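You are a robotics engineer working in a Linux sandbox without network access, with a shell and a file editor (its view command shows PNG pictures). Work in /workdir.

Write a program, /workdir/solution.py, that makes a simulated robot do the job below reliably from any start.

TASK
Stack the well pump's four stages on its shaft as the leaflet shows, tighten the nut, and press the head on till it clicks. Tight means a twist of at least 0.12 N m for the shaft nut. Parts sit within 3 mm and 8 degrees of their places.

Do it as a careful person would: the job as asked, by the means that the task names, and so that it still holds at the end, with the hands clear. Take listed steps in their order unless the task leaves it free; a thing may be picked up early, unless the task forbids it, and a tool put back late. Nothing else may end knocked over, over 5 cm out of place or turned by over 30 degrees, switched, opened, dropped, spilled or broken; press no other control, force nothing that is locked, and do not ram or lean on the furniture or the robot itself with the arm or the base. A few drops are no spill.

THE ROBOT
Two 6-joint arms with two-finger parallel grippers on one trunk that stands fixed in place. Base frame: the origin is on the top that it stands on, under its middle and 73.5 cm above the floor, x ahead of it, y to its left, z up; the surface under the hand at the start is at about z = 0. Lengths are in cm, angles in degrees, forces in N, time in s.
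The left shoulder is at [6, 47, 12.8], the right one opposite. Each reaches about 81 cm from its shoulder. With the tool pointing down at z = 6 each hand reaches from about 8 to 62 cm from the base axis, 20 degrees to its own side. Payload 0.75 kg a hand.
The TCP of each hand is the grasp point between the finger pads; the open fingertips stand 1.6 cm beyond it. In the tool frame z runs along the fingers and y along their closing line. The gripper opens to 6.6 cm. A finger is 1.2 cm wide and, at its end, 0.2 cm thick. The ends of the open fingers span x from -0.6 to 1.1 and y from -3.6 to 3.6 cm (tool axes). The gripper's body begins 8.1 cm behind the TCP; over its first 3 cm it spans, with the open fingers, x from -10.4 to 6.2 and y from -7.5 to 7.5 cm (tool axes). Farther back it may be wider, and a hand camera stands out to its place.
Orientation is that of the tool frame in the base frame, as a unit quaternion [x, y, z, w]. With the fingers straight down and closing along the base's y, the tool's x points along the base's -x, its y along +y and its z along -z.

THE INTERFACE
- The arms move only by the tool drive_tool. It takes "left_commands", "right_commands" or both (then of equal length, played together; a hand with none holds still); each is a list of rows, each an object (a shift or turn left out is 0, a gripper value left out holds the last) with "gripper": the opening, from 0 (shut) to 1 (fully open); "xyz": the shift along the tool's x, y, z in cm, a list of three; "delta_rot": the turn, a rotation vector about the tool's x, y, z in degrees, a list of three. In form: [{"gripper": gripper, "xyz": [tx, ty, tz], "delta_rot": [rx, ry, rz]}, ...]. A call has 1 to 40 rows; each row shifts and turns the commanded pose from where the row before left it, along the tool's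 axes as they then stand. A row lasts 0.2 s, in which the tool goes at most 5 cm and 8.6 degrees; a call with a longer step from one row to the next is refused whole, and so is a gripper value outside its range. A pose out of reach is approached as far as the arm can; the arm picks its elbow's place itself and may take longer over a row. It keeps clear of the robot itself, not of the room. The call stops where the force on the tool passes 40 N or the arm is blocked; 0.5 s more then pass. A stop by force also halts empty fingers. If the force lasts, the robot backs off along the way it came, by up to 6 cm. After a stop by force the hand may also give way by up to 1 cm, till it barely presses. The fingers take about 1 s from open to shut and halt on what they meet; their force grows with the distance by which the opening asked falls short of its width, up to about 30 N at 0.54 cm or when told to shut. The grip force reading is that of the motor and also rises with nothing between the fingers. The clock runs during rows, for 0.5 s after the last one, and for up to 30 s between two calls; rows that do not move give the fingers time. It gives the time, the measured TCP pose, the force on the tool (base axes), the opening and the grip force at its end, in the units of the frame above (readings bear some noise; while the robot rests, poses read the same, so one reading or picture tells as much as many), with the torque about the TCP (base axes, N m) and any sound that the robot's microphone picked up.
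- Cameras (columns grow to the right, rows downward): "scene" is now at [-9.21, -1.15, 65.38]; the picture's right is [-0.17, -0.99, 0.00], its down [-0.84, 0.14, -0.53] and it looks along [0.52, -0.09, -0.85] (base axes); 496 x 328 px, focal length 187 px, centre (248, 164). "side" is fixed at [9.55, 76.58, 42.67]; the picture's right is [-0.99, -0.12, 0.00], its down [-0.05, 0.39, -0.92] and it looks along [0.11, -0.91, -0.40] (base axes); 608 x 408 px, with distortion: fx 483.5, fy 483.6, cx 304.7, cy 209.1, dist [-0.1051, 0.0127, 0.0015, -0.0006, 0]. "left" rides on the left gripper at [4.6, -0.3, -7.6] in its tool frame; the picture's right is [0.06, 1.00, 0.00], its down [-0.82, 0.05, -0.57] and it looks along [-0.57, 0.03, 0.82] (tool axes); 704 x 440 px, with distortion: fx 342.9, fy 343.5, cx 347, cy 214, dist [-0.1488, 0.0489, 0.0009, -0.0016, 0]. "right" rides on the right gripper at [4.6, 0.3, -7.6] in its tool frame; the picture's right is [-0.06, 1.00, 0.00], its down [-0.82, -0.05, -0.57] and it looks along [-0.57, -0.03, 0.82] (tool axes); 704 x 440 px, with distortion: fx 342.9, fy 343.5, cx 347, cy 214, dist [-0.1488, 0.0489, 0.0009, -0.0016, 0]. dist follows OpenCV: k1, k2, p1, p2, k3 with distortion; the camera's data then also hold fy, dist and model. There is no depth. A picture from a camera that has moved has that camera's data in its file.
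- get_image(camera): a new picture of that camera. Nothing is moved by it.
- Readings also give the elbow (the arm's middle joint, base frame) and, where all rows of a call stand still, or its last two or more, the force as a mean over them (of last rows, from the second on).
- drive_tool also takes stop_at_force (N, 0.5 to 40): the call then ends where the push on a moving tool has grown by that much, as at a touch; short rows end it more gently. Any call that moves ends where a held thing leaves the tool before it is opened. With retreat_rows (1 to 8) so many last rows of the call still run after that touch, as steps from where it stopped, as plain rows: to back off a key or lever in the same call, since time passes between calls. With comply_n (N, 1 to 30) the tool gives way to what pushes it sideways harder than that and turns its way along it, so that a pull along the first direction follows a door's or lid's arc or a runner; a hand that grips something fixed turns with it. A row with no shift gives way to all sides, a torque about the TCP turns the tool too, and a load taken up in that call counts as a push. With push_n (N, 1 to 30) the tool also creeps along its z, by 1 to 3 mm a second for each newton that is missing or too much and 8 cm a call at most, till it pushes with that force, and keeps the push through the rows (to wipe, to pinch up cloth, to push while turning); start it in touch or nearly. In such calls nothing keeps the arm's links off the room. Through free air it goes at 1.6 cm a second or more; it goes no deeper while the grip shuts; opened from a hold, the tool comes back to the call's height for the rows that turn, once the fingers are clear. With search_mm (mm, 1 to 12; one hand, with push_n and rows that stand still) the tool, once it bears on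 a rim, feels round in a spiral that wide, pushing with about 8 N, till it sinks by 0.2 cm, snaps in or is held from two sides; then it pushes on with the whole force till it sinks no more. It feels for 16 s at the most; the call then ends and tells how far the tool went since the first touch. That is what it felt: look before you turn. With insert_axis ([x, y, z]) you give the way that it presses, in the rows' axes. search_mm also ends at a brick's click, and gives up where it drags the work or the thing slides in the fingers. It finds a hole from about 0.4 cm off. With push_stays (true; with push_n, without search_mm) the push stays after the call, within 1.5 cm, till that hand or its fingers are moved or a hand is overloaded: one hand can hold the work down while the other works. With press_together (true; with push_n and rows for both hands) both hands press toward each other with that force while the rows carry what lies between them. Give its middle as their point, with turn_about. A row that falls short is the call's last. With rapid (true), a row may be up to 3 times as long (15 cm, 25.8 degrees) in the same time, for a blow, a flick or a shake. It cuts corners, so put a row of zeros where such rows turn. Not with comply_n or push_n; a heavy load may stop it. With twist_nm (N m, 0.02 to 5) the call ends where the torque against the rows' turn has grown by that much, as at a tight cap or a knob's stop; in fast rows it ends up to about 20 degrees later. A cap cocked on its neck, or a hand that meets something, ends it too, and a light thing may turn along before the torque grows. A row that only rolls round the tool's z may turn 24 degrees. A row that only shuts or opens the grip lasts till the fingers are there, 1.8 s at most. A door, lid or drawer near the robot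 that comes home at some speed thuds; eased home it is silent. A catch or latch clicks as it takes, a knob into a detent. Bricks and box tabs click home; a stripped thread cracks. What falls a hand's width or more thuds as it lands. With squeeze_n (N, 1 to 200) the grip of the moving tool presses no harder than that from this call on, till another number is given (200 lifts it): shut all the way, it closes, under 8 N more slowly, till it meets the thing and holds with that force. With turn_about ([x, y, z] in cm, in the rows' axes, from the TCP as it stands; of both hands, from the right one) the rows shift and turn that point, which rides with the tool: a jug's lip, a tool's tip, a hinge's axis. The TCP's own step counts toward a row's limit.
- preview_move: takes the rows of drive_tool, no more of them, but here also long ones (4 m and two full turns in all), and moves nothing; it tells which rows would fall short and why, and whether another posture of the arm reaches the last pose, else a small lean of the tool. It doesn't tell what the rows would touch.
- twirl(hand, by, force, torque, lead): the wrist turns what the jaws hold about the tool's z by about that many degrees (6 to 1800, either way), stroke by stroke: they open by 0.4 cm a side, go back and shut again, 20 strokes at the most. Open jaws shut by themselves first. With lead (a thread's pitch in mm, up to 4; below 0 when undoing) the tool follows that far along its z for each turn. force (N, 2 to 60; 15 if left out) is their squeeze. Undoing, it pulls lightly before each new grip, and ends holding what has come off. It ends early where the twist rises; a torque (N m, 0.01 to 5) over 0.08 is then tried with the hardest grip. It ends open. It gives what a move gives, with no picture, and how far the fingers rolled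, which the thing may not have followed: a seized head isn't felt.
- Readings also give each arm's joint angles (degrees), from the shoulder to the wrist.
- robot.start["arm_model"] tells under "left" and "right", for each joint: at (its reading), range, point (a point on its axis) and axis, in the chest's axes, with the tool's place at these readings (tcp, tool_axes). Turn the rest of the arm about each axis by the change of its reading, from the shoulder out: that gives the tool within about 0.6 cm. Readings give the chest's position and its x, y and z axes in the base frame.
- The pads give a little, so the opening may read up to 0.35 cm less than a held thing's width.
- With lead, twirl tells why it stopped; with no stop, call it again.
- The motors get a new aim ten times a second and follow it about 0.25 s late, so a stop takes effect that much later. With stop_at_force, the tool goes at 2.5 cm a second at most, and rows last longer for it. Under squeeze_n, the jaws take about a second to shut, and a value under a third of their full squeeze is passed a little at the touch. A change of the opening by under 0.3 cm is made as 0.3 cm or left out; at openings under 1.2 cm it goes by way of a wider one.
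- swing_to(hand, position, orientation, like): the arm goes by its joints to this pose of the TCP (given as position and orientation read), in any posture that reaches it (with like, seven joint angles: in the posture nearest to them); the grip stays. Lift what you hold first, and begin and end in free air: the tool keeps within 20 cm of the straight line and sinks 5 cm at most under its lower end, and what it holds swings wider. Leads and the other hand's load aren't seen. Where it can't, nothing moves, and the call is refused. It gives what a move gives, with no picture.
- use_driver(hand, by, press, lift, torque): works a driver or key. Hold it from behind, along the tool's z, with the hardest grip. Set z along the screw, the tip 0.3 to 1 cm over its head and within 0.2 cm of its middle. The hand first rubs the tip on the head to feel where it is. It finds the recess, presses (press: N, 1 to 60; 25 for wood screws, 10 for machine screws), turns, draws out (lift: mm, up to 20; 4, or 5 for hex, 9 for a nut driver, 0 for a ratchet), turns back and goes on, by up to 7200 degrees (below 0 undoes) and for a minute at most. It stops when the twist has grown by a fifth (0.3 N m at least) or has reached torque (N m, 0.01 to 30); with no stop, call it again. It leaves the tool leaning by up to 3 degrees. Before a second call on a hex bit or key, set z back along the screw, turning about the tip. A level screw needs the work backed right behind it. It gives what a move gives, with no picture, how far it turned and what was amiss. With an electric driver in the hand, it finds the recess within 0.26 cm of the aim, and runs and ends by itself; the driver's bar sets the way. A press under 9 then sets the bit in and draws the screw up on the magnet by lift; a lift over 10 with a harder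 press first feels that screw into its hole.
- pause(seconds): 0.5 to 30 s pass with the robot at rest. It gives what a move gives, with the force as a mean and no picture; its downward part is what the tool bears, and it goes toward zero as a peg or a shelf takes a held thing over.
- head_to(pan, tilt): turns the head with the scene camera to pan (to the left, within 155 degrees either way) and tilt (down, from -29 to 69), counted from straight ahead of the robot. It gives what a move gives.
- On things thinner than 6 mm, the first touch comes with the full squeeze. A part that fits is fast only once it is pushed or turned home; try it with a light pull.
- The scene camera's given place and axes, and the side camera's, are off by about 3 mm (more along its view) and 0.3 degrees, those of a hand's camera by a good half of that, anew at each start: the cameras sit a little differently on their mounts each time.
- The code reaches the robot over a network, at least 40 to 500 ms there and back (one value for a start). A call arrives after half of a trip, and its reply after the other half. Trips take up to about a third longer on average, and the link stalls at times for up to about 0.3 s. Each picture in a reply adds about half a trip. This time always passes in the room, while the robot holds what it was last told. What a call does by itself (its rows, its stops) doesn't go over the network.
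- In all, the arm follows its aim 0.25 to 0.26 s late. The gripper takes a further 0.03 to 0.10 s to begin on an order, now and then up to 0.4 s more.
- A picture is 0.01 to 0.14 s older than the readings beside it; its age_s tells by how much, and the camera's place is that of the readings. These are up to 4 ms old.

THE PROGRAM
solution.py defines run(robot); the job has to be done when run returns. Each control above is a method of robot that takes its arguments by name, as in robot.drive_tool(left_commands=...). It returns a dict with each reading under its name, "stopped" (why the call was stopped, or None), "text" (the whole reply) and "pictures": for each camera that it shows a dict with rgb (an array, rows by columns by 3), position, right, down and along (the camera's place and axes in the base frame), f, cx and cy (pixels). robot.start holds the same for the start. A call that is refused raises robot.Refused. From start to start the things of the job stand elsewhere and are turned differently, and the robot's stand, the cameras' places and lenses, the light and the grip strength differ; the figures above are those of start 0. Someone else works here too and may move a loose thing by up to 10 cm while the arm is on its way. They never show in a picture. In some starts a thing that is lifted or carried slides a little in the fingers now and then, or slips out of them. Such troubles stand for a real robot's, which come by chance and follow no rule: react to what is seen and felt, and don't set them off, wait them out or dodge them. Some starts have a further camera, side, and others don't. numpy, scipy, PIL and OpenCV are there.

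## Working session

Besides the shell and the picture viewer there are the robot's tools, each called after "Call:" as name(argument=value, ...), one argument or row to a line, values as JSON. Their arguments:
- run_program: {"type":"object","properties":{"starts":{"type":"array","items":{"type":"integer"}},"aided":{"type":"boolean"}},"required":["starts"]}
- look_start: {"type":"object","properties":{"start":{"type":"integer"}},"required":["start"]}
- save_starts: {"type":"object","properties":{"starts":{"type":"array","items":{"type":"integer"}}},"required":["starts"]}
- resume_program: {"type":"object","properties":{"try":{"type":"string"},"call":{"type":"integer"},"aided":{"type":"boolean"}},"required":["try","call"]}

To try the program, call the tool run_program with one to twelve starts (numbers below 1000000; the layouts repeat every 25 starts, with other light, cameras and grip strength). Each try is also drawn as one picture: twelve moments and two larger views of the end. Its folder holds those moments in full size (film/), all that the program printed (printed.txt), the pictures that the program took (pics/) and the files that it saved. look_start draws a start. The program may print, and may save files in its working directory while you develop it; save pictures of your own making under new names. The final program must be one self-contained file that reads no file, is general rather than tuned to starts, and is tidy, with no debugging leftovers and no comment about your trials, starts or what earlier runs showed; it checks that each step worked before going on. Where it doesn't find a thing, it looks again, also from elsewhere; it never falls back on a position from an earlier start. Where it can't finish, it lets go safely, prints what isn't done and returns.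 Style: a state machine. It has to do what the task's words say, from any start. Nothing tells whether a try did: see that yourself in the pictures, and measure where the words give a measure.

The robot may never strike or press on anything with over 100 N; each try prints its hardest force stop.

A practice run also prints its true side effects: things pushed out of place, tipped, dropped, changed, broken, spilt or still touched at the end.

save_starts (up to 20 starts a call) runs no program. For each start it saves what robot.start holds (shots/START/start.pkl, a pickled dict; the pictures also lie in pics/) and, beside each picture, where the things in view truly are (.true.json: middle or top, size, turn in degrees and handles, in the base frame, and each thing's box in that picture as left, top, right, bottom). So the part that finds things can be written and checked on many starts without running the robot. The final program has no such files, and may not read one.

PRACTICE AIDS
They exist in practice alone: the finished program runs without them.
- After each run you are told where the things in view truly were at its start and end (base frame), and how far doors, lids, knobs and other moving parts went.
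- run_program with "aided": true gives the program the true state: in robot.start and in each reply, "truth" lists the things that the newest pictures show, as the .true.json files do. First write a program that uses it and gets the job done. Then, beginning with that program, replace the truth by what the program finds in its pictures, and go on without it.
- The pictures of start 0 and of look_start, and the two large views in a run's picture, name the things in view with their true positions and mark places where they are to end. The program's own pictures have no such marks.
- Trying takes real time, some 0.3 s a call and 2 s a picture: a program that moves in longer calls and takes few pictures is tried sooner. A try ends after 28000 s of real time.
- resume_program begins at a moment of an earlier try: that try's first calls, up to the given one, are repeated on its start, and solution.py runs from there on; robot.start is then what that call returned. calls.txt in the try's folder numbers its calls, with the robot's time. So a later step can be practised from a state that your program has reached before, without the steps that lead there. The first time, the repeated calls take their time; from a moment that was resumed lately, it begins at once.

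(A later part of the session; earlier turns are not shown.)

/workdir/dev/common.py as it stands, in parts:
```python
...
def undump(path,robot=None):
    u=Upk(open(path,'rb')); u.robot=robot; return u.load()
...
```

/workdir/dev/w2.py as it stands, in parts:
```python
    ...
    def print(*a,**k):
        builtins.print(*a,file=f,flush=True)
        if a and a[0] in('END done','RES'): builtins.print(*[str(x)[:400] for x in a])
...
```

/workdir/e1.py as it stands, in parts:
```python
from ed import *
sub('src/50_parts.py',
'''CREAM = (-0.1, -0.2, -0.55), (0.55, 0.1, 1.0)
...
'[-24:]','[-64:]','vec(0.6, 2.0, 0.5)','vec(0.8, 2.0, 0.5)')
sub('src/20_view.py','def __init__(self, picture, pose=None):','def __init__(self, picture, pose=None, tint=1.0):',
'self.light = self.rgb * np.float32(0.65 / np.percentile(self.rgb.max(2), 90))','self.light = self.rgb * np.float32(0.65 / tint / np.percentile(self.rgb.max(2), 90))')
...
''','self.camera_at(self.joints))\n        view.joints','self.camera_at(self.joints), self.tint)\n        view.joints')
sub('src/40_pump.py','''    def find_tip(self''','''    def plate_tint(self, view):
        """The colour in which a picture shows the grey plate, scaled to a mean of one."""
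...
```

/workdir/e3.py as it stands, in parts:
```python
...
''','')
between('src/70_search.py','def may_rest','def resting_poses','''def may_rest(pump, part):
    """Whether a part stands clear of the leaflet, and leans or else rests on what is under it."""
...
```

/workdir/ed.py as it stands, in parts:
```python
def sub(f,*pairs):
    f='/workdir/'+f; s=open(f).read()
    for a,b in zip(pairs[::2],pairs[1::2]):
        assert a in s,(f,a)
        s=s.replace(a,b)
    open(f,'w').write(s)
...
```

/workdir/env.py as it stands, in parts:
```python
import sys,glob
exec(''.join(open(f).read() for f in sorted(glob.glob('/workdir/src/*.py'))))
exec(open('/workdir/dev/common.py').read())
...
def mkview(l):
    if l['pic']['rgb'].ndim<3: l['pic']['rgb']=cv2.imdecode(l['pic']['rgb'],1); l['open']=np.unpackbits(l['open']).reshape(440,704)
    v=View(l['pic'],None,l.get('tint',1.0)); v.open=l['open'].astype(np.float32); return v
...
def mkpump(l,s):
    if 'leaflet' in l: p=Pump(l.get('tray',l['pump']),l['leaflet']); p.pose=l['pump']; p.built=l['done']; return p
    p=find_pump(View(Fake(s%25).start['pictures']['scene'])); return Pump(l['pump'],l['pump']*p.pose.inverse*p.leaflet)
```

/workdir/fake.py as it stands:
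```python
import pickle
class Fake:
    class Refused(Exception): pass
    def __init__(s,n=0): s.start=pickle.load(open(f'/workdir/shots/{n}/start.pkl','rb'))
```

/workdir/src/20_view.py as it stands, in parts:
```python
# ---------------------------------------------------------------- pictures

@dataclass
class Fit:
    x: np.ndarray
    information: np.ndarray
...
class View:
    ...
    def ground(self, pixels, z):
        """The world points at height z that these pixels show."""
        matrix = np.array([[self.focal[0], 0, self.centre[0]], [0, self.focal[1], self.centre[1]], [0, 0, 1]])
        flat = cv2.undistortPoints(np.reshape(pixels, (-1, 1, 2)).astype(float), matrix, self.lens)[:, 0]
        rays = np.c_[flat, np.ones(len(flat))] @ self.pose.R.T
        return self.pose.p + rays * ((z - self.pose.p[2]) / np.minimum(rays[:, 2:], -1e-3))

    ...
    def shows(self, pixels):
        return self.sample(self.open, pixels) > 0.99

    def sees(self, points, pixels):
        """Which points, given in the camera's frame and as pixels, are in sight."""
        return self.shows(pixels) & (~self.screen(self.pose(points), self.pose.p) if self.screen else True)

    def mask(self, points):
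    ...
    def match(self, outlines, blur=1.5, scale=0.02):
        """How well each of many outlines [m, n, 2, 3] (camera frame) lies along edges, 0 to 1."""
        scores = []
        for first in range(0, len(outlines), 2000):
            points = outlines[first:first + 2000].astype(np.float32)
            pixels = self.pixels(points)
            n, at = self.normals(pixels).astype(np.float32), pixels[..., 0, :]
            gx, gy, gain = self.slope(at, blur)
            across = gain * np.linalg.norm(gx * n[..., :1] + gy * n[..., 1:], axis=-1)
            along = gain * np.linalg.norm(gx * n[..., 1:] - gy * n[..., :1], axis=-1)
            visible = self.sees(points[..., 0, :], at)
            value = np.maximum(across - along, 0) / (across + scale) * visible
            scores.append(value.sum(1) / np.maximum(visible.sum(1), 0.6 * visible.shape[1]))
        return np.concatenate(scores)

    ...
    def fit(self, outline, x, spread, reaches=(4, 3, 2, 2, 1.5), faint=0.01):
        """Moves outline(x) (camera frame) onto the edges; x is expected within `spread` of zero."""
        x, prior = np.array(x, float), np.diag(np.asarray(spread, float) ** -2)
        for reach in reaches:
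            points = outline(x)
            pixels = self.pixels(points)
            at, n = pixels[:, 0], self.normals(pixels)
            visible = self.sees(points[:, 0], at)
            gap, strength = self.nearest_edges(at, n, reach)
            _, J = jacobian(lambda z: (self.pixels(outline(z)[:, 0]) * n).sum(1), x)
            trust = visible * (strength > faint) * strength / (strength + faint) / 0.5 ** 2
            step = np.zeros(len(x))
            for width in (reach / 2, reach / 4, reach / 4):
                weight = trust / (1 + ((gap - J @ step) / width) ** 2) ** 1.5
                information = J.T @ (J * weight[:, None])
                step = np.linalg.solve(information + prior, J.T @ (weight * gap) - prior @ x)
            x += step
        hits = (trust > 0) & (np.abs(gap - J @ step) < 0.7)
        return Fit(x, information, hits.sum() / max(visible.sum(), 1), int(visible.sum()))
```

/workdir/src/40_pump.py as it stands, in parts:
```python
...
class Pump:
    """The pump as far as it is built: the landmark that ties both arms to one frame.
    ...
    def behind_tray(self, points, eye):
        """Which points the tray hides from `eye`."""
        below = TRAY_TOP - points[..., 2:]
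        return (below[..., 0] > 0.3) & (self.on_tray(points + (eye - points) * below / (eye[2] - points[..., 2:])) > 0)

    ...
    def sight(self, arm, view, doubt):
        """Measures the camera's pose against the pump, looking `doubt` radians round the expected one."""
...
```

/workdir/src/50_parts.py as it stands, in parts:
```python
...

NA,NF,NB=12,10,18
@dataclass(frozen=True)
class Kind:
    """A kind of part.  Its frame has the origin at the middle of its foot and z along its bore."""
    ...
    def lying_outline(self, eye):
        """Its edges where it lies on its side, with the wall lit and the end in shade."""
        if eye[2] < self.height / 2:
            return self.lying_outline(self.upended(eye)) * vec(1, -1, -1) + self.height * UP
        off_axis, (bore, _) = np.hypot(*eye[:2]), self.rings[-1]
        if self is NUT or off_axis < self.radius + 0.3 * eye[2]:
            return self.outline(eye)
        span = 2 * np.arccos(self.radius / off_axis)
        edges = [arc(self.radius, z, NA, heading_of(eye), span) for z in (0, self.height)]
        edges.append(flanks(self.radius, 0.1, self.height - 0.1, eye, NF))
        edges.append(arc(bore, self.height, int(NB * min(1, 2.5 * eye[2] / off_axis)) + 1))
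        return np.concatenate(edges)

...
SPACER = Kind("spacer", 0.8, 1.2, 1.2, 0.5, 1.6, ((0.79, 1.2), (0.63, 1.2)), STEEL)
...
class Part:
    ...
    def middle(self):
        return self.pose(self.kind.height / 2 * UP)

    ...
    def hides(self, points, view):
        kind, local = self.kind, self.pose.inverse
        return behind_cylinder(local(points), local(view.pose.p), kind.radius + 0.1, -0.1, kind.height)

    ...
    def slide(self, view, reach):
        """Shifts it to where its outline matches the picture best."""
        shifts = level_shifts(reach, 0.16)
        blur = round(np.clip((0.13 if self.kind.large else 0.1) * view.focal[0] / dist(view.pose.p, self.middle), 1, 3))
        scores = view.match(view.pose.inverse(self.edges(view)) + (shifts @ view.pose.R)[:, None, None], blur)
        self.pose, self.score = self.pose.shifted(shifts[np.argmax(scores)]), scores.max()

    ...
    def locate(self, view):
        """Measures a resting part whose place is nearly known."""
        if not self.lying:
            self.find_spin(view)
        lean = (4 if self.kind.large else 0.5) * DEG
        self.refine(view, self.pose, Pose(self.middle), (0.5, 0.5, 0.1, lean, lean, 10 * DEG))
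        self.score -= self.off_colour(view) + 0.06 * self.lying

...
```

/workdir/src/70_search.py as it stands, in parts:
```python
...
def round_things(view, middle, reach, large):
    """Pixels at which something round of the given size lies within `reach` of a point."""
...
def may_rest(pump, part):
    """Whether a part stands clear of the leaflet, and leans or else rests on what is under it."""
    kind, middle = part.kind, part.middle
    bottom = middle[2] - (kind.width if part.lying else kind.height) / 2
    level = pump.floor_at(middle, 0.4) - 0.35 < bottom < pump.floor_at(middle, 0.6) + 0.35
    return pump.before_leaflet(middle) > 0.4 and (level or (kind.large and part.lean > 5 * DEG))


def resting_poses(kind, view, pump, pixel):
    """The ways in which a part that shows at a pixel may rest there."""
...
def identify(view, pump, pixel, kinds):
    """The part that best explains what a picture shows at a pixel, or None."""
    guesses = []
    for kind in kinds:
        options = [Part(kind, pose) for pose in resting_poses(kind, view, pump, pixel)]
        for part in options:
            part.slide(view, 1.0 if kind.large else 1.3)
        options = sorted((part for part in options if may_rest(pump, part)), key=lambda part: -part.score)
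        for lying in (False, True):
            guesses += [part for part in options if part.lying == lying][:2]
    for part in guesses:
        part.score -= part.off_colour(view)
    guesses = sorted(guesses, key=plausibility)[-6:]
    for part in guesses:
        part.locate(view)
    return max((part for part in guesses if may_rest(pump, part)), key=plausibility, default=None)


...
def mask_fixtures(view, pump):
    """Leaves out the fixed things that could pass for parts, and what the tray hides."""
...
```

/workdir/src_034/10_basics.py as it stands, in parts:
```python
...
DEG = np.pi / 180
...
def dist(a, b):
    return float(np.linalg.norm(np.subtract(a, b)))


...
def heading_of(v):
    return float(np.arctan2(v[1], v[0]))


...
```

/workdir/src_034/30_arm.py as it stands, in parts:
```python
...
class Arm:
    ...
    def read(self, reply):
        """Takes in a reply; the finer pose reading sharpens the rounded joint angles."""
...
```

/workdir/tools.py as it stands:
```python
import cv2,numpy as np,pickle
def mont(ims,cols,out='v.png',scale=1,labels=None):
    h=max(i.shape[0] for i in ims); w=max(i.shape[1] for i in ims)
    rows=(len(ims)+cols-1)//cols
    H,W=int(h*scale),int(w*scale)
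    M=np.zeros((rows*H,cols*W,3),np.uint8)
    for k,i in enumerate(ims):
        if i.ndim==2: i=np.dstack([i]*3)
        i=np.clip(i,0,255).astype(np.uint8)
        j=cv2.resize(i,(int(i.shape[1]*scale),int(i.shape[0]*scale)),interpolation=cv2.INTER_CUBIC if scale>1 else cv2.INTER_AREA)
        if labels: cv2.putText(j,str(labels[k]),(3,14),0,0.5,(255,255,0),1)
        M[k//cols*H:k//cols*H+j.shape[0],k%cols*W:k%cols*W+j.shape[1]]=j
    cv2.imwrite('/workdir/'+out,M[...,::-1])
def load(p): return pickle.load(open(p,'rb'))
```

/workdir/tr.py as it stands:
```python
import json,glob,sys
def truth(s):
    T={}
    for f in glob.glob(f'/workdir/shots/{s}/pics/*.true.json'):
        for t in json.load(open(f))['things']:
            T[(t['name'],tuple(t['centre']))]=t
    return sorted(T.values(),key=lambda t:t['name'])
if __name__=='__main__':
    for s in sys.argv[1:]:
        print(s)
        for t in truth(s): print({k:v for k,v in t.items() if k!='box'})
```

View /workdir/v.png

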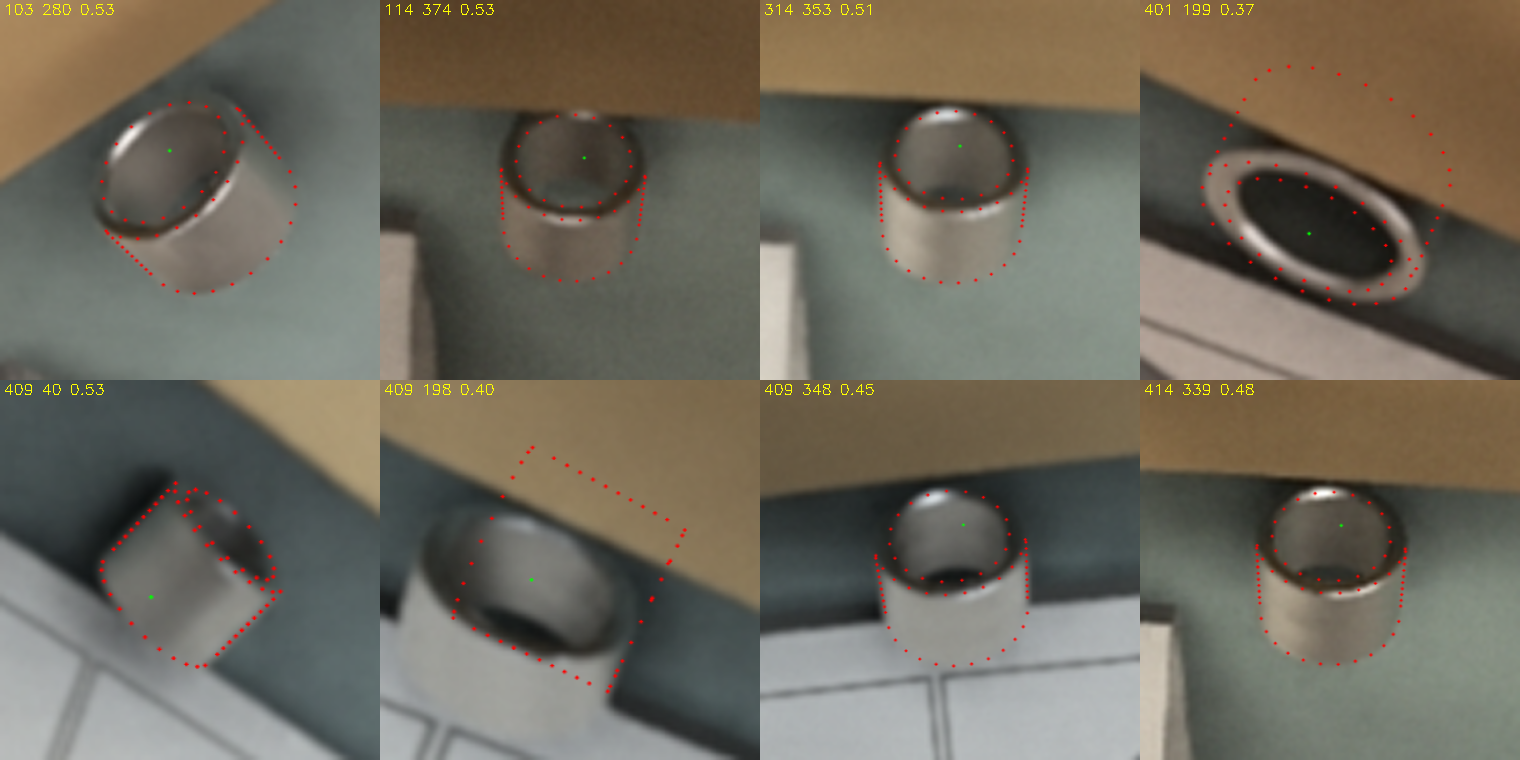

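```bash
cd /workdir; cat > q47.py <<'E'
exec(open('/workdir/env.py').read())
Pump.follow=_follow
POS,NEG=undump('groove.pkl'); ims=[]
want={('103',280),('114',374),('314',353),('409',40),('409',348),('414',339)}
for r,s,l,p,ly in POS:
    if (r[-3:],l['n']) not in want: continue
    v=mkview(l); d=dist(v.pose.p,p)
    if d>20.5: continue
    pump=mkpump(l,s); mask_fixtures(v,pump)
    px=round_things(v,p,5,False); px=min(px,key=lambda q:dist(v.ground(q,0.8)[0],p))
    print('RES',r,l['n'],p.round(1))
    O=[Part(SPACER,pose) for pose in resting_poses(SPACER,v,pump,px)]
    for P in O: P.slide(v,1.3)
    for P in sorted(O,key=lambda P:-P.score)[:9]:
        a=P.score; m=P.middle; ok=may_rest(pump,P); P.locate(v)
        print('RES    ',P.lying,'%4.0f'%(heading_of(P.pose.axis)/DEG),m.round(1),ok,'%.2f -> %.2f'%(a,P.score),P.middle.round(1),may_rest(pump,P))
E
OMP_NUM_THREADS=1 python3 q47.py 2>&1 | grep -E "RES|Error|line"
```

```text
RES 024_start103 280 [54.3 13.3  0.8]
RES     True  126 [53.3 13.3  0.8] True 0.34 -> 0.33 [53.2 13.4  0.8] True
RES     True  109 [53.3 13.3  0.8] True 0.32 -> 0.29 [53.3 13.4  0.8] True
RES     True    8 [52.7 13.9  2. ] False 0.31 -> 0.21 [52.8 14.   2. ] False
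RES     True  175 [54.2 13.   0.8] True 0.30 -> 0.52 [54.1 13.2  1. ] True
RES     True   -5 [54.2 13.2  0.8] True 0.30 -> 0.53 [54.1 13.2  1. ] True
RES     True  110 [51.8 14.1  2. ] True 0.29 -> 0.16 [51.8 14.1  2. ] True
RES     False  166 [51.8 14.2  1.8] True 0.29 -> 0.21 [51.8 14.2  1.8] True
RES     False  -39 [53.  13.8  0.6] True 0.28 -> 0.22 [53.  13.9  0.6] True
RES     True  126 [53.9 12.5  0.8] True 0.28 -> 0.19 [53.8 12.4  0.8] True
RES 024_start114 374 [53.1  3.5  0.8]
RES     True   75 [52.   3.5  0.8] True 0.41 -> 0.33 [52.2  3.5  0.8] True
RES     True   70 [52.2  3.5  0.8] True 0.38 -> 0.32 [52.2  3.5  0.8] True
RES     True   93 [52.2  3.6  0.8] True 0.37 -> 0.39 [52.1  3.6  0.9] True
RES     False  170 [52.2  3.6  0.6] True 0.34 -> 0.40 [52.1  3.6  0.7] True
RES     True    3 [51.4  3.6  2. ] True 0.33 -> 0.28 [51.5  3.6  2. ] True
RES     True  172 [53.1  3.6  0.8] True 0.33 -> 0.35 [53.2  3.6  0.7] True
RES     True   42 [52.3  3.5  0.8] True 0.30 -> 0.19 [52.3  3.5  0.8] True
RES     True  104 [52.   3.5  0.8] True 0.30 -> 0.23 [52.1  3.6  0.8] True
RES     True    7 [52.   3.5  0.8] True 0.30 -> 0.23 [51.9  3.5  0.8] True
RES 030_start314 353 [53.5  3.2  0.8]
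RES     True  111 [52.4  3.4  0.8] True 0.37 -> 0.33 [52.5  3.4  0.8] True
RES     True  116 [52.4  3.3  0.8] True 0.37 -> 0.31 [52.5  3.3  0.8] True
RES     True  138 [52.4  3.3  0.8] True 0.36 -> 0.27 [52.5  3.3  0.8] True
RES     True   38 [52.4  2.9  0.8] True 0.36 -> 0.27 [52.4  3.   0.8] True
RES     False    8 [52.3  3.4  0.6] True 0.36 -> 0.29 [52.4  3.4  0.6] True
RES     True   57 [52.4  3.1  0.8] True 0.34 -> 0.29 [52.5  3.1  0.8] True
RES     True  168 [52.   3.4  2. ] True 0.33 -> 0.25 [52.1  3.4  2. ] True
RES     True   76 [52.6  3.3  0.8] True 0.33 -> 0.30 [52.5  3.2  0.8] True
RES     True   23 [52.4  3.1  0.8] True 0.32 -> 0.30 [52.3  3.   0.8] True
RES 034_start409 40 [53.7 -5.3  0.8]
RES     True   79 [53.8 -5.8  0.8] True 0.44 -> 0.34 [53.7 -5.8  0.8] True
RES     True   67 [53.8 -6.   0.8] True 0.43 -> 0.28 [53.9 -5.9  0.8] True
RES     True   -3 [53.6 -5.3  0.8] True 0.42 -> 0.53 [53.6 -5.3  0.8] True
RES     True  169 [53.6 -5.8  0.8] True 0.34 -> 0.27 [53.6 -5.7  0.8] True
RES     True   87 [53.6 -5.8  0.8] True 0.33 -> 0.30 [53.6 -5.8  0.8] True
RES     False -130 [53.8 -5.8  0.6] True 0.33 -> 0.25 [53.8 -5.7  0.6] True
RES     True   -3 [53.6 -5.2  0.8] True 0.30 -> 0.52 [53.6 -5.3  0.9] True
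RES     True  149 [53.8 -5.8  0.8] True 0.28 -> 0.17 [53.8 -5.7  0.8] True
RES     True   44 [54.3 -5.8  0.8] True 0.27 -> 0.13 [54.2 -5.7  0.8] True
RES 034_start409 348 [53.7 -5.3  0.8]
RES     False   33 [52.3 -4.9  0.6] True 0.44 -> 0.32 [52.4 -4.9  0.6] True
RES     True   95 [52.6 -4.9  0.8] True 0.42 -> 0.21 [52.5 -4.9  0.8] True
RES     True  116 [52.4 -5.2  0.8] True 0.40 -> 0.28 [52.5 -5.1  0.8] True
RES     True   42 [52.4 -5.4  0.8] True 0.36 -> 0.24 [52.4 -5.5  0.8] True
RES     True   62 [52.4 -5.2  0.8] True 0.35 -> 0.27 [52.5 -5.3  0.8] True
RES     True   85 [52.4 -5.1  0.8] True 0.35 -> 0.31 [52.6 -5.1  0.8] True
RES     True  103 [52.6 -5.2  0.8] True 0.34 -> 0.34 [52.6 -5.2  0.8] True
RES     True  138 [52.4 -5.1  0.8] True 0.33 -> 0.25 [52.5 -5.1  0.8] True
RES     True  160 [53.2 -5.1  0.8] True 0.33 -> 0.27 [53.5 -5.2  0.7] True
RES 034_start414 339 [53.4  3.   0.8]
RES     True   48 [52.3  2.7  0.8] True 0.40 -> 0.26 [52.4  2.7  0.8] True
RES     True  139 [52.3  3.   0.8] True 0.39 -> 0.31 [52.4  3.   0.8] True
RES     True  121 [52.3  3.   0.8] True 0.37 -> 0.29 [52.4  3.   0.8] True
RES     False   22 [52.6  2.9  0.6] True 0.37 -> 0.54 [52.6  2.9  0.5] True
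RES     True   58 [52.3  2.9  0.8] True 0.36 -> 0.30 [52.4  2.8  0.8] True
RES     True  112 [52.3  3.2  0.8] True 0.34 -> 0.37 [52.4  3.1  0.8] True
RES     True    1 [53.5  2.9  0.8] True 0.33 -> 0.47 [53.5  2.9  0.8] True
RES     True   25 [52.2  2.7  0.8] True 0.33 -> 0.32 [52.2  2.7  0.8] True
RES     True  147 [52.7  3.3  0.8] True 0.32 -> 0.26 [52.8  3.3  0.8] True
```

```bash
cd /workdir; python3 - <<'E'
from ed import *
sub('src/20_view.py','''            visible = self.sees(points[..., 0, :], at)
            value = np.maximum(across - along, 0) / (across + scale) * visible
''','''            visible, hidden = self.shows(at), self.hides(points[..., 0, :])
            value = np.where(hidden, NEUTRAL, np.maximum(across - along, 0) / (across + scale)) * visible
''','''    def sees(self, points, pixels):
        """Which points, given in the camera's frame and as pixels, are in sight."""
        return self.shows(pixels) & (~self.screen(self.pose(points), self.pose.p) if self.screen else True)
''','''    def hides(self, points):
        """Which points, given in the camera's frame, lie behind the screen."""
        return self.screen(self.pose(points), self.pose.p) if self.screen else np.zeros(points.shape[:-1], bool)
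''','''            visible = self.sees(points[:, 0], at)
''','''            visible, hidden = self.shows(at), self.hides(points[:, 0])
''','''trust = visible * (strength''','''trust = (visible & ~hidden) * (strength''',
'''        return Fit(x, information, hits.sum() / max(visible.sum(), 1), int(visible.sum()))''',
'''        support = (hits.sum() + NEUTRAL2 * np.sum(visible & hidden)) / max(visible.sum(), 1)
        return Fit(x, information, support, int(visible.sum()))''',
'''# ---------------------------------------------------------------- pictures
''','''# ---------------------------------------------------------------- pictures

import os
NEUTRAL,NEUTRAL2,TOPL,TOPG,MARG=eval(os.environ.get('P','0.2,0.3,2,6,0'))
''')
sub('src/70_search.py','''            guesses += [part for part in options if part.lying == lying][:2]''','''            guesses += [part for part in options if part.lying == lying][:TOPL]''','[-6:]','[-TOPG:]')
sub('src/40_pump.py','''(eye[2] - points[..., 2:])) > 0)''','''(eye[2] - points[..., 2:])) > -MARG)''')
E
cat > q44s.sh <<'E'
for P in "$@"; do echo "== $P"; P=$P OMP_NUM_THREADS=1 python3 q44.py 2>&1 | grep -E "RES|Error" | grep -v "neg\|\[\]$" ; done
E
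time bash q44s.sh 0.2,0.3,2,6,0 0.1,0.3,4,10,0.15
```

```text
== 0.2,0.3,2,6,0
RES lying False close True 11 missed 1 pcts [0.48 0.51 0.57 0.6 ] false near 1 err 0.19
RES     ('034_start401', 199, 'inspect') 17 0.00 ['spa(51.7,-0.1,1.9)0.37'] [53.2 -0.3  0.6]
RES lying False close False 74 missed 5 pcts [0.37 0.43 0.49 0.53] false near 2 err 0.09
RES lying True close True 31 missed 4 pcts [0.46 0.52 0.54 0.6 ] false near 3 err 0.19
RES     ('024_start103', 353, 'inspect') 15 0.00 [] [54.3 13.3  0.8]
RES     ('024_start109', 346, 'inspect') 15 0.63 ['spaL(52.3,-7.0,1.9)0.34'] [53.9 -5.7  0.8]
RES     ('030_start314', 353, 'inspect') 15 0.00 ['spa(52.8,3.2,0.4)0.43'] [53.5  3.2  0.8]
RES     ('030_start323', 124, 'inspect') 19 0.54 ['spaL(52.0,-16.4,2.1)0.36'] [ 53.5 -14.8   0.8]
RES     ('034_start409', 40, 'survey') 19 0.00 [] [53.7 -5.3  0.8]
RES     ('034_start409', 198, 'inspect') 18 0.40 [] [53.7 -5.3  0.8]
RES     ('034_start409', 348, 'inspect') 14 0.00 [] [53.7 -5.3  0.8]
RES lying True close False 122 missed 19 pcts [0.39 0.47 0.51 0.54] false near 6 err 0.12
== 0.1,0.3,4,10,0.15
RES lying False close True 11 missed 1 pcts [0.48 0.5  0.56 0.59] false near 1 err 0.19
RES     ('034_start401', 199, 'inspect') 17 0.00 ['spa(51.7,-0.1,1.9)0.37'] [53.2 -0.3  0.6]
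RES lying False close False 74 missed 11 pcts [0.39 0.44 0.49 0.53] false near 8 err 0.08
RES lying True close True 31 missed 2 pcts [0.45 0.52 0.55 0.59] false near 2 err 0.18
RES     ('024_start103', 353, 'inspect') 15 0.00 [] [54.3 13.3  0.8]
RES     ('024_start109', 346, 'inspect') 15 0.63 ['spaL(52.3,-7.1,1.9)0.39'] [53.9 -5.7  0.8]
RES     ('030_start323', 124, 'inspect') 19 0.54 ['spaL(52.0,-16.4,2.1)0.36'] [ 53.5 -14.8   0.8]
RES     ('034_start409', 198, 'inspect') 18 0.39 [] [53.7 -5.3  0.8]
RES     ('034_start409', 348, 'inspect') 14 0.00 [] [53.7 -5.3  0.8]
RES lying True close False 122 missed 15 pcts [0.42 0.47 0.52 0.55] false near 3 err 0.12
real	2m21.228s
user	4m32.831s
sys	0m5.005s
```

```bash
cd /workdir; time bash q44s.sh 0.2,0.3,5,12,0.15 0.15,0.35,4,10,0.08 0.2,0.2,4,10,0.15 0.15,0.3,6,10,0.25
```

```text
== 0.2,0.3,5,12,0.15
RES lying False close True 11 missed 1 pcts [0.49 0.51 0.57 0.6 ] false near 1 err 0.19
RES     ('034_start401', 199, 'inspect') 17 0.00 ['spa(51.7,-0.1,1.9)0.37'] [53.2 -0.3  0.6]
RES lying False close False 74 missed 11 pcts [0.41 0.46 0.5  0.53] false near 8 err 0.08
RES lying True close True 31 missed 3 pcts [0.47 0.52 0.55 0.6 ] false near 3 err 0.19
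RES     ('024_start103', 353, 'inspect') 15 0.00 [] [54.3 13.3  0.8]
RES     ('024_start109', 346, 'inspect') 15 0.63 ['spaL(52.3,-7.1,1.9)0.39'] [53.9 -5.7  0.8]
RES     ('030_start314', 353, 'inspect') 15 0.00 ['spa(52.8,3.2,0.4)0.44'] [53.5  3.2  0.8]
RES     ('030_start323', 124, 'inspect') 19 0.54 ['spaL(52.0,-16.4,2.1)0.36'] [ 53.5 -14.8   0.8]
RES     ('034_start409', 198, 'inspect') 18 0.39 [] [53.7 -5.3  0.8]
RES     ('034_start409', 348, 'inspect') 14 0.00 [] [53.7 -5.3  0.8]
RES lying True close False 122 missed 14 pcts [0.43 0.47 0.52 0.55] false near 3 err 0.13
== 0.15,0.35,4,10,0.08
RES lying False close True 11 missed 1 pcts [0.45 0.51 0.57 0.6 ] false near 1 err 0.19
RES     ('034_start401', 199, 'inspect') 17 0.00 ['spa(51.7,-0.1,1.9)0.37'] [53.2 -0.3  0.6]
RES lying False close False 74 missed 9 pcts [0.38 0.44 0.49 0.53] false near 6 err 0.09
RES lying True close True 31 missed 2 pcts [0.45 0.52 0.55 0.59] false near 2 err 0.18
RES     ('024_start103', 353, 'inspect') 15 0.00 [] [54.3 13.3  0.8]
RES     ('024_start109', 346, 'inspect') 15 0.63 ['spaL(52.3,-7.1,1.9)0.39'] [53.9 -5.7  0.8]
RES     ('030_start323', 124, 'inspect') 19 0.54 ['spaL(52.0,-16.4,2.1)0.36'] [ 53.5 -14.8   0.8]
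RES     ('034_start409', 198, 'inspect') 18 0.40 [] [53.7 -5.3  0.8]
RES     ('034_start409', 348, 'inspect') 14 0.00 [] [53.7 -5.3  0.8]
RES lying True close False 122 missed 15 pcts [0.42 0.47 0.52 0.55] false near 3 err 0.12
== 0.2,0.2,4,10,0.15
RES lying False close True 11 missed 1 pcts [0.48 0.5  0.56 0.59] false near 1 err 0.19
RES     ('034_start401', 199, 'inspect') 17 0.00 ['spa(51.7,-0.1,1.9)0.37'] [53.2 -0.3  0.6]
RES lying False close False 74 missed 11 pcts [0.39 0.45 0.49 0.53] false near 8 err 0.08
RES lying True close True 31 missed 2 pcts [0.45 0.52 0.55 0.59] false near 2 err 0.18
RES     ('024_start103', 353, 'inspect') 15 0.00 [] [54.3 13.3  0.8]
RES     ('024_start109', 346, 'inspect') 15 0.63 ['spaL(52.3,-7.1,1.9)0.39'] [53.9 -5.7  0.8]
RES     ('030_start323', 124, 'inspect') 19 0.54 ['spaL(52.0,-16.4,2.1)0.36'] [ 53.5 -14.8   0.8]
RES     ('034_start409', 198, 'inspect') 18 0.39 [] [53.7 -5.3  0.8]
RES     ('034_start409', 348, 'inspect') 14 0.00 [] [53.7 -5.3  0.8]
RES lying True close False 122 missed 15 pcts [0.42 0.47 0.52 0.55] false near 3 err 0.12
== 0.15,0.3,6,10,0.25
RES lying False close True 11 missed 1 pcts [0.48 0.51 0.57 0.59] false near 1 err 0.20
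RES     ('034_start401', 199, 'inspect') 17 0.00 ['spa(51.7,-0.1,1.9)0.37'] [53.2 -0.3  0.6]
RES lying False close False 74 missed 12 pcts [0.4  0.46 0.49 0.52] false near 8 err 0.08
RES lying True close True 31 missed 2 pcts [0.42 0.52 0.55 0.59] false near 3 err 0.21
RES     ('024_start103', 353, 'inspect') 15 0.00 [] [54.3 13.3  0.8]
RES     ('024_start109', 346, 'inspect') 15 0.63 ['spaL(52.3,-7.1,1.9)0.39'] [53.9 -5.7  0.8]
RES     ('030_start314', 353, 'inspect') 15 0.00 ['spa(52.8,3.2,0.4)0.44'] [53.5  3.2  0.8]
RES     ('030_start323', 124, 'inspect') 19 0.54 ['spaL(52.0,-16.4,2.1)0.36'] [ 53.5 -14.8   0.8]
RES     ('034_start409', 198, 'inspect') 18 0.37 [] [53.7 -5.3  0.8]
RES     ('034_start409', 348, 'inspect') 14 0.40 [] [53.7 -5.3  0.8]
RES lying True close False 122 missed 13 pcts [0.42 0.47 0.52 0.55] false near 1 err 0.12
real	5m0.103s
user	9m40.897s
sys	0m10.326s
```

```bash
cd /workdir; P=0.2,0.2,4,10,0 OMP_NUM_THREADS=1 python3 q44.py neg 2>&1 | grep -E "RES|Error"; cat q27.py; ls -la ds.pkl ev*.pkl; cat ev3.py | head -50
```

```text
RES lying False close True 11 missed 1 pcts [0.47 0.49 0.56 0.59] false near 1 err 0.19
RES     ('034_start401', 199, 'inspect') 17 0.00 ['spa(51.7,-0.1,1.9)0.37'] [53.2 -0.3  0.6]
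RES lying False close False 74 missed 10 pcts [0.39 0.44 0.49 0.53] false near 7 err 0.09
RES lying True close True 31 missed 2 pcts [0.45 0.52 0.55 0.59] false near 2 err 0.18
RES     ('024_start103', 353, 'inspect') 15 0.00 [] [54.3 13.3  0.8]
RES     ('024_start109', 346, 'inspect') 15 0.63 ['spaL(52.3,-7.1,1.9)0.39'] [53.9 -5.7  0.8]
RES     ('030_start323', 124, 'inspect') 19 0.54 ['spaL(52.0,-16.4,2.1)0.36'] [ 53.5 -14.8   0.8]
RES     ('034_start409', 198, 'inspect') 18 0.40 [] [53.7 -5.3  0.8]
RES     ('034_start409', 348, 'inspect') 14 0.00 [] [53.7 -5.3  0.8]
RES lying True close False 122 missed 15 pcts [0.42 0.47 0.52 0.55] false near 3 err 0.12
RES neg close True edge True 88 Counter({'spaL': 88}) [0.61 0.57 0.54 0.5  0.49 0.49 0.49 0.48]
RES neg close True edge False 1 Counter({'spaL': 1}) [0.35]
RES     [('spaL', 0.35, [16.8, 3.1, 1.8])]
RES neg close False edge True 22 Counter({'spaL': 21, 'spa': 1}) [0.58 0.51 0.48 0.47 0.46 0.45 0.44 0.43]
RES neg close False edge False 30 Counter({'hea': 21, 'spaL': 5, 'busL': 3, 'nutL': 1}) [0.72 0.69 0.67 0.67 0.66 0.66 0.65 0.64]
RES     [('hea', 0.72, [7.6, -22.4, 3.1]), ('hea', 0.69, [7.2, -22.4, 3.0]), ('hea', 0.67, [7.3, -22.3, 3.0]), ('hea', 0.67, [7.4, -22.5, 3.1]), ('hea', 0.66, [7.5, -22.3, 3.0]), ('hea', 0.66, [-3.0, -25.8, 3.2]), ('hea', 0.65, [7.4, -22.4, 3.1]), ('hea', 0.64, [7.6, -22.5, 3.1])]
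exec(open('/workdir/env.py').read())
import multiprocessing as mp, re
COL={r:ref for r,ref,_ in pickle.load(open('col.pkl','rb'))}
def f(r):
    L=undump(r); out=[]; s=int(re.search(r'start(\d+)',r).group(1))
    for i,l in enumerate(L):
        if l['state']=='inspect' and not l['part'].kind.large:
            p=COL[r][l['side']][1]; l['tint']=p/p.mean(); d=l['done']
            v=mkview(l); pump=mkpump(l,s); k=STACK[d][0]; P=Part(l['part'].kind,l['part'].pose); m=P.middle
            F=[q for q in find_parts(v,pump,Room(pump,arms,[]),m,8,P) if dist(q.middle,m)<2.5]
            nxt=[x['state'] for x in L[i+1:i+4] if x['state']!='inspect'][:1]
            out.append((k.name,[(q.kind.name,round(float(q.score),2),round(float(q.off_colour(v)),2)) for q in F],r[5:17],l['n'],nxt))
    return out
rs=[r for r in COL if COL[r] and ('029' in r or '024' in r)]
with mp.Pool(2) as p: R=sum(p.map(f,rs,1),[])
for k in KINDS:
    x=[o for o in R if o[0]==k.name]
    if not x: continue
    good=sorted([o for o in x if o[1] and o[1][0][0]==k.name],key=lambda o:o[1][0][1]); bad=[o for o in x if o not in good]
    print('RES',k.name,len(x),'med',np.median([o[1][0][1] for o in good]),[(o[1][0][1:],o[2][-3:],o[3]) for o in good[:5]])
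    for o in bad: print('RES   BAD',o)
-rw-r--r-- 1 agent agent 265771 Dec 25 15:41 ds.pkl
-rw-r--r-- 1 agent agent 546969 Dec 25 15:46 ev.pkl
-rw-r--r-- 1 agent agent 169917 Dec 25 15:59 ev3.pkl
# whole-picture evaluation of find_parts on logged survey / inspect pictures
from env import *
import multiprocessing as mp
def work(d):
    s=int(d.split('start')[1]); L=undump(d+'/log.pkl'); R=[]; n=0
    ALL=all_truth(L[:45],s); ALL=[p for p in ALL if p.middle[2]<5]
    for i,l in enumerate(L):
        if l['state'] not in('survey','inspect'): continue
        if l['state']=='survey' and l['done']>0: continue
        n+=1
        if n>34: break
        v=mkview(l); pump=mkpump(l,s); pump.built=l['done']; room=Room(pump,arms,[]); t0=time.time()
        T=[p for p in all_truth([l],s) if p.middle[2]<5]
        near=l['state']=='inspect'
        mid=l['part'].middle if near else v.ground(vec(352,130),2)[0]; reach=8 if near else 24
        vis=[p for p in T if dist(p.middle[:2],mid[:2])<(3 if near else 21) and dist(v.pose.p,p.middle)<38 and v.shows(v.project(p.middle+arc(p.kind.radius+.3,0,12)[:,0])).mean()>0.85 and room.gaps(np.linspace(p.middle+UP*p.kind.height*.6,v.pose.p,40)).min()>0]
        F=find_parts(v,pump,room,mid,reach,Part(l['part'].kind,l['part'].pose) if near else None)
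        for f in F:
            m=[p for p in T+ALL if dist(p.middle[:2],f.middle[:2])<1.8]
            R.append(dict(s=s,i=i,near=near and dist(f.middle[:2],mid[:2])<3,name=f.kind.name[:3]+'L'*int(f.lying),score=f.score,truth=m and m[0].kind.name[:3]+'L'*int(m[0].lying),err=m and dist(m[0].middle,f.middle),at=pump.tray.inverse(f.middle).round(1),t=time.time()-t0,sure=f.sure))
        for p in vis:
            if not any(dist(p.middle[:2],f.middle[:2])<1.8 for f in F): R.append(dict(s=s,i=i,near=near,name='MISS',score=0,truth=p.kind.name[:3]+'L'*int(p.lying),err=0,at=pump.tray.inverse(p.middle).round(1),t=0,sure=0))
    return R
def summary(R):
    G=collections.defaultdict(list)
    for r in R: G[r['near'],r['truth'] or '-',r['name']].append(r)
    for k in sorted(G):
        a=G[k]; print('near' if k[0] else 'far ',k[1],'->',k[2],'n',len(a),'sure',sum(r['sure'] for r in a),np.percentile([r['score'] for r in a],[0,10,50,100]).round(2),
          'err %.2f %.2f'%tuple(np.percentile([r['err'] for r in a],[50,100])) if k[1]==k[2] else [(r['s'],r['i'],*r['at'][:2].round().astype(int).tolist()) for r in sorted(a,key=lambda r:-r['score'])[:4]])
    print('cpu',np.percentile([r['t'] for r in R],[50,100]))
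if __name__=='__main__':
    with mp.Pool(2) as P: R=sum(P.map(work,sys.argv[1:],1),[])
    pickle.dump(R,open('ev3.pkl','wb')); summary(R)
```

```bash
cd /workdir; python3 - <<'E'
from ed import *
sub('src/20_view.py','''
import os
NEUTRAL,NEUTRAL2,TOPL,TOPG,MARG=eval(os.environ.get('P','0.2,0.3,2,6,0'))
''','''
UNSEEN = 0.2                # what a point of an outline counts for, from 0 to 1, where something hides it

''','NEUTRAL2','UNSEEN','NEUTRAL','UNSEEN')
sub('src/70_search.py','[:TOPL]','[:2 + 2 * lying]','[-TOPG:]','[-10:]')
sub('src/40_pump.py','> -MARG)','> 0)')
sub('src/50_parts.py','''
NA,NF,NB=12,10,18
''','''
''','NA, h','12, h','eye, NF)','eye, 10)','int(NB *','int(18 *')
sub('env.py',"glob.glob('/workdir/src/*.py')","glob.glob('/workdir/'+__import__('os').environ.get('SRC','src')+'/*.py')")
E
sed -n 1,12p src/20_view.py; cat dev/common.py | head -80; cat tr.py
```

```text
# ---------------------------------------------------------------- pictures

UNSEEN = 0.2                # what a point of an outline counts for, from 0 to 1, where something hides it


@dataclass
class Fit:
    x: np.ndarray
    information: np.ndarray
    support: float          # share of the visible outline that lies on an edge
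    seen: int               # number of outline points in view



import pickle, time, io, traceback, os
np.set_printoptions(suppress=True, linewidth=200)
KINDS_T={'stage impeller':IMPELLER,'steel spacer':SPACER,'stage diffuser':DIFFUSER,'bronze bush':BUSH,'bearing spider':SPIDER,'shaft washer':WASHER,'shaft nut':NUT}
class Proxy:
    def __init__(s,robot,n=0,start=None):
        s._r=robot; s.n=n; s.start=start or robot.start; s.Refused=robot.Refused; s.last=robot.start
    def __getattr__(s,name):
        f=getattr(s._r,name)
        def g(**k):
            s.n+=1
            r=f(**k); s.last=r
            t=r.get('text','')
            if r.get('stopped') or 'short' in t or r.get('sound') or 'sound' in t or 'hear' in t: print('   !call',s.n,name,r.get('stopped'),'|',t[:130].replace('\n',' '),'|',[l for l in t.split('\n') if 'sound' in l or 'hear' in l or 'short' in l][:3])
            return r
        return g
class Pk(pickle.Pickler):
    def persistent_id(s,o):
        if isinstance(o,Proxy) or type(o).__name__=='Fake': return 'robot'
        if isinstance(o,Kind): return 'g:'+o.name.upper()
        if isinstance(o,type) and globals().get(o.__name__) is o and o.__module__==Job.__module__: return 'g:'+o.__name__
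class Upk(pickle.Unpickler):
    def persistent_load(s,i): return s.robot if i=='robot' else globals()[i[2:]]
def dump(o,path):
    with open(path,'wb') as f: Pk(f).dump(o)
def undump(path,robot=None):
    u=Upk(open(path,'rb')); u.robot=robot; return u.load()
LOG=[]; NOW={}
_look=Arm.look
def look(self):
    v=_look(self); j=NOW.get('job')
    LOG.append(dict(state=NOW.get('state'),done=j.done,n=self.robot.n,side=self.side,joints=v.joints,opening=v.opening,errors=self.errors.copy(),open=v.open>0,
        pic=dict(rgb=v.rgb,f=v.focal[0],fy=v.focal[1],cx=v.centre[0],cy=v.centre[1],dist=v.lens,position=v.pose.p,right=v.pose.R[:,0],down=v.pose.R[:,1],along=v.pose.R[:,2]),
        tint=self.tint,tool=self.tool,pump=j.pump.pose,tray=j.pump.tray,leaflet=j.pump.leaflet,part=j.part and Part(j.part.kind,j.part.pose),held=j.grasp and j.grasp.held,truth=self.reply.get('truth')))
    return v
Arm.look=look
def true_parts(T):
    parts=[]
    for t in T:
        k=KINDS_T.get(t['name'],HEAD); c=np.array(t['centre']); tilt=t['tilt']
        R=rot_z(t['yaw']*DEG)
        if 60<tilt<120: R=rot_y(-np.pi/2)
        elif 3<tilt<60: R=rot_y(tilt*DEG*np.sign(c[0]-35))@R
        parts.append(Part(k,Pose(c-R[:,2]*k.height/2,R)))
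    return parts
def near_truth(job,p):
    T=[t for t in job.robot.last.get('truth') or [] if KINDS_T.get(t['name'],HEAD) is job.part.kind]
    if not T: return ''
    t=min(T,key=lambda t:dist(t['centre'],p)); return f"truth {t['centre']} yaw {t['yaw']} tilt {t['tilt']}"
def report(job,name,nxt):
    P=job.part; g=job.grasp
    if name=='survey': print('   ',' '.join('%s%s(%.1f,%.1f,%.1f)%.2f'%(p.kind.name[:3],'L'*int(p.lying),*p.middle,p.score) for p in job.loose),'looks',sum(l['state']=='survey' for l in LOG))
    if name=='calibrate': print('   pump',job.pump.pose.p.round(2),[(len(a.sightings),(a.errors[:6]/DEG).round(1),a.errors[6:9].round(1)) for a in job.arms])
    if not g or not P: return
    if name in ('inspect','line_up','check'):
        print('  ',P.kind.name,g.arm.side,'mid',P.middle.round(2),'yaw %.0f lean %.1f sc %.2f'%(heading_of(P.pose.R[:,0])/DEG,P.lean/DEG,P.score),
              'tooltilt %.0f'%(np.arctan2(-g.held.R[0,2],-g.held.R[2,2])/DEG), *(('axis',(job.axis-job.pump.pose.p).round(2),'pad',g.held.inverse(PAD).round(2)) if name=='line_up' else ('rise %.2f'%(P.pose.p[2]-job.seat),) if name=='check' else ()))
    if name=='pick': print('   open',job.arm.opening,'force',job.arm.reply[job.arm.side+'_finger_force'],'pad in part',g.held.inverse(PAD).round(2))
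def spy(cls,name,after):
    f=getattr(cls,name)
    def g(self,*a,**k):
        try: return f(self,*a,**k)
        finally: after(self,*a,**k)
    g.__name__=name; setattr(cls,name,g)
def foot(): j=NOW['job']; return (j.held.p-j.axis).round(2)
spy(Arm,'glide',lambda s,*a,**k: NOW['state'] in('lower','hang_washer') and print('    %s'%('g' if len(a)<4 else 'WIGGLE'),foot(),s.opening))
spy(Arm,'push',lambda s,q,p,f: print('    push',f.round(1),foot(),'lean %.1f'%(np.arccos(NOW['job'].held.axis[2])/DEG),s.heard))
_rest=Arm.rest
def rest(s):
    if NOW.get('state')!='clear_view': print('    before rest: M',s.reply[s.side+'_moment'],'F',s.reply[s.side+'_ft_force'],'q5 %.1f'%(s.joints[5]/DEG),s.opening)
    _rest(s)
Arm.rest=rest
spy(Arm,'roll',lambda s,a,*r,**k: print('    tw %.2f %.2f q5 %.0f'%(s.twist,s.opening,s.joints[5]/DEG),(s.tool(PAD)-NOW['job'].axis).round(2)) if 0<a<0.2 else a>0 and print('    roll',(s.tool(PAD*UP)-NOW['job'].axis).round(2),'q5 %.0f'%(s.joints[5]/DEG),s.opening,s.reply[s.side+'_finger_force'],s.reply[s.side+'_moment']))
_follow=Pump.follow
def follow(s,view,reach,cover=None):
    ok=_follow(s,view,reach,cover); o=s.pose.offset_from(s.tray); print('    follow',reach,ok,o[:2].round(2),'yaw %.1f'%(o[5]/DEG)); return ok
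Pump.follow=follow
_examine=Job.examine
def short_name(p): return '%s%s(%.1f,%.1f,%.1f)%.2f'%(p.kind.name[:3],'L'*int(p.lying),*p.middle,p.score)
import json,glob,sys
def truth(s):
    T={}
    for f in glob.glob(f'/workdir/shots/{s}/pics/*.true.json'):
        for t in json.load(open(f))['things']:
            T[(t['name'],tuple(t['centre']))]=t
    return sorted(T.values(),key=lambda t:t['name'])
if __name__=='__main__':
    for s in sys.argv[1:]:
        print(s)
        for t in truth(s): print({k:v for k,v in t.items() if k!='box'})
```

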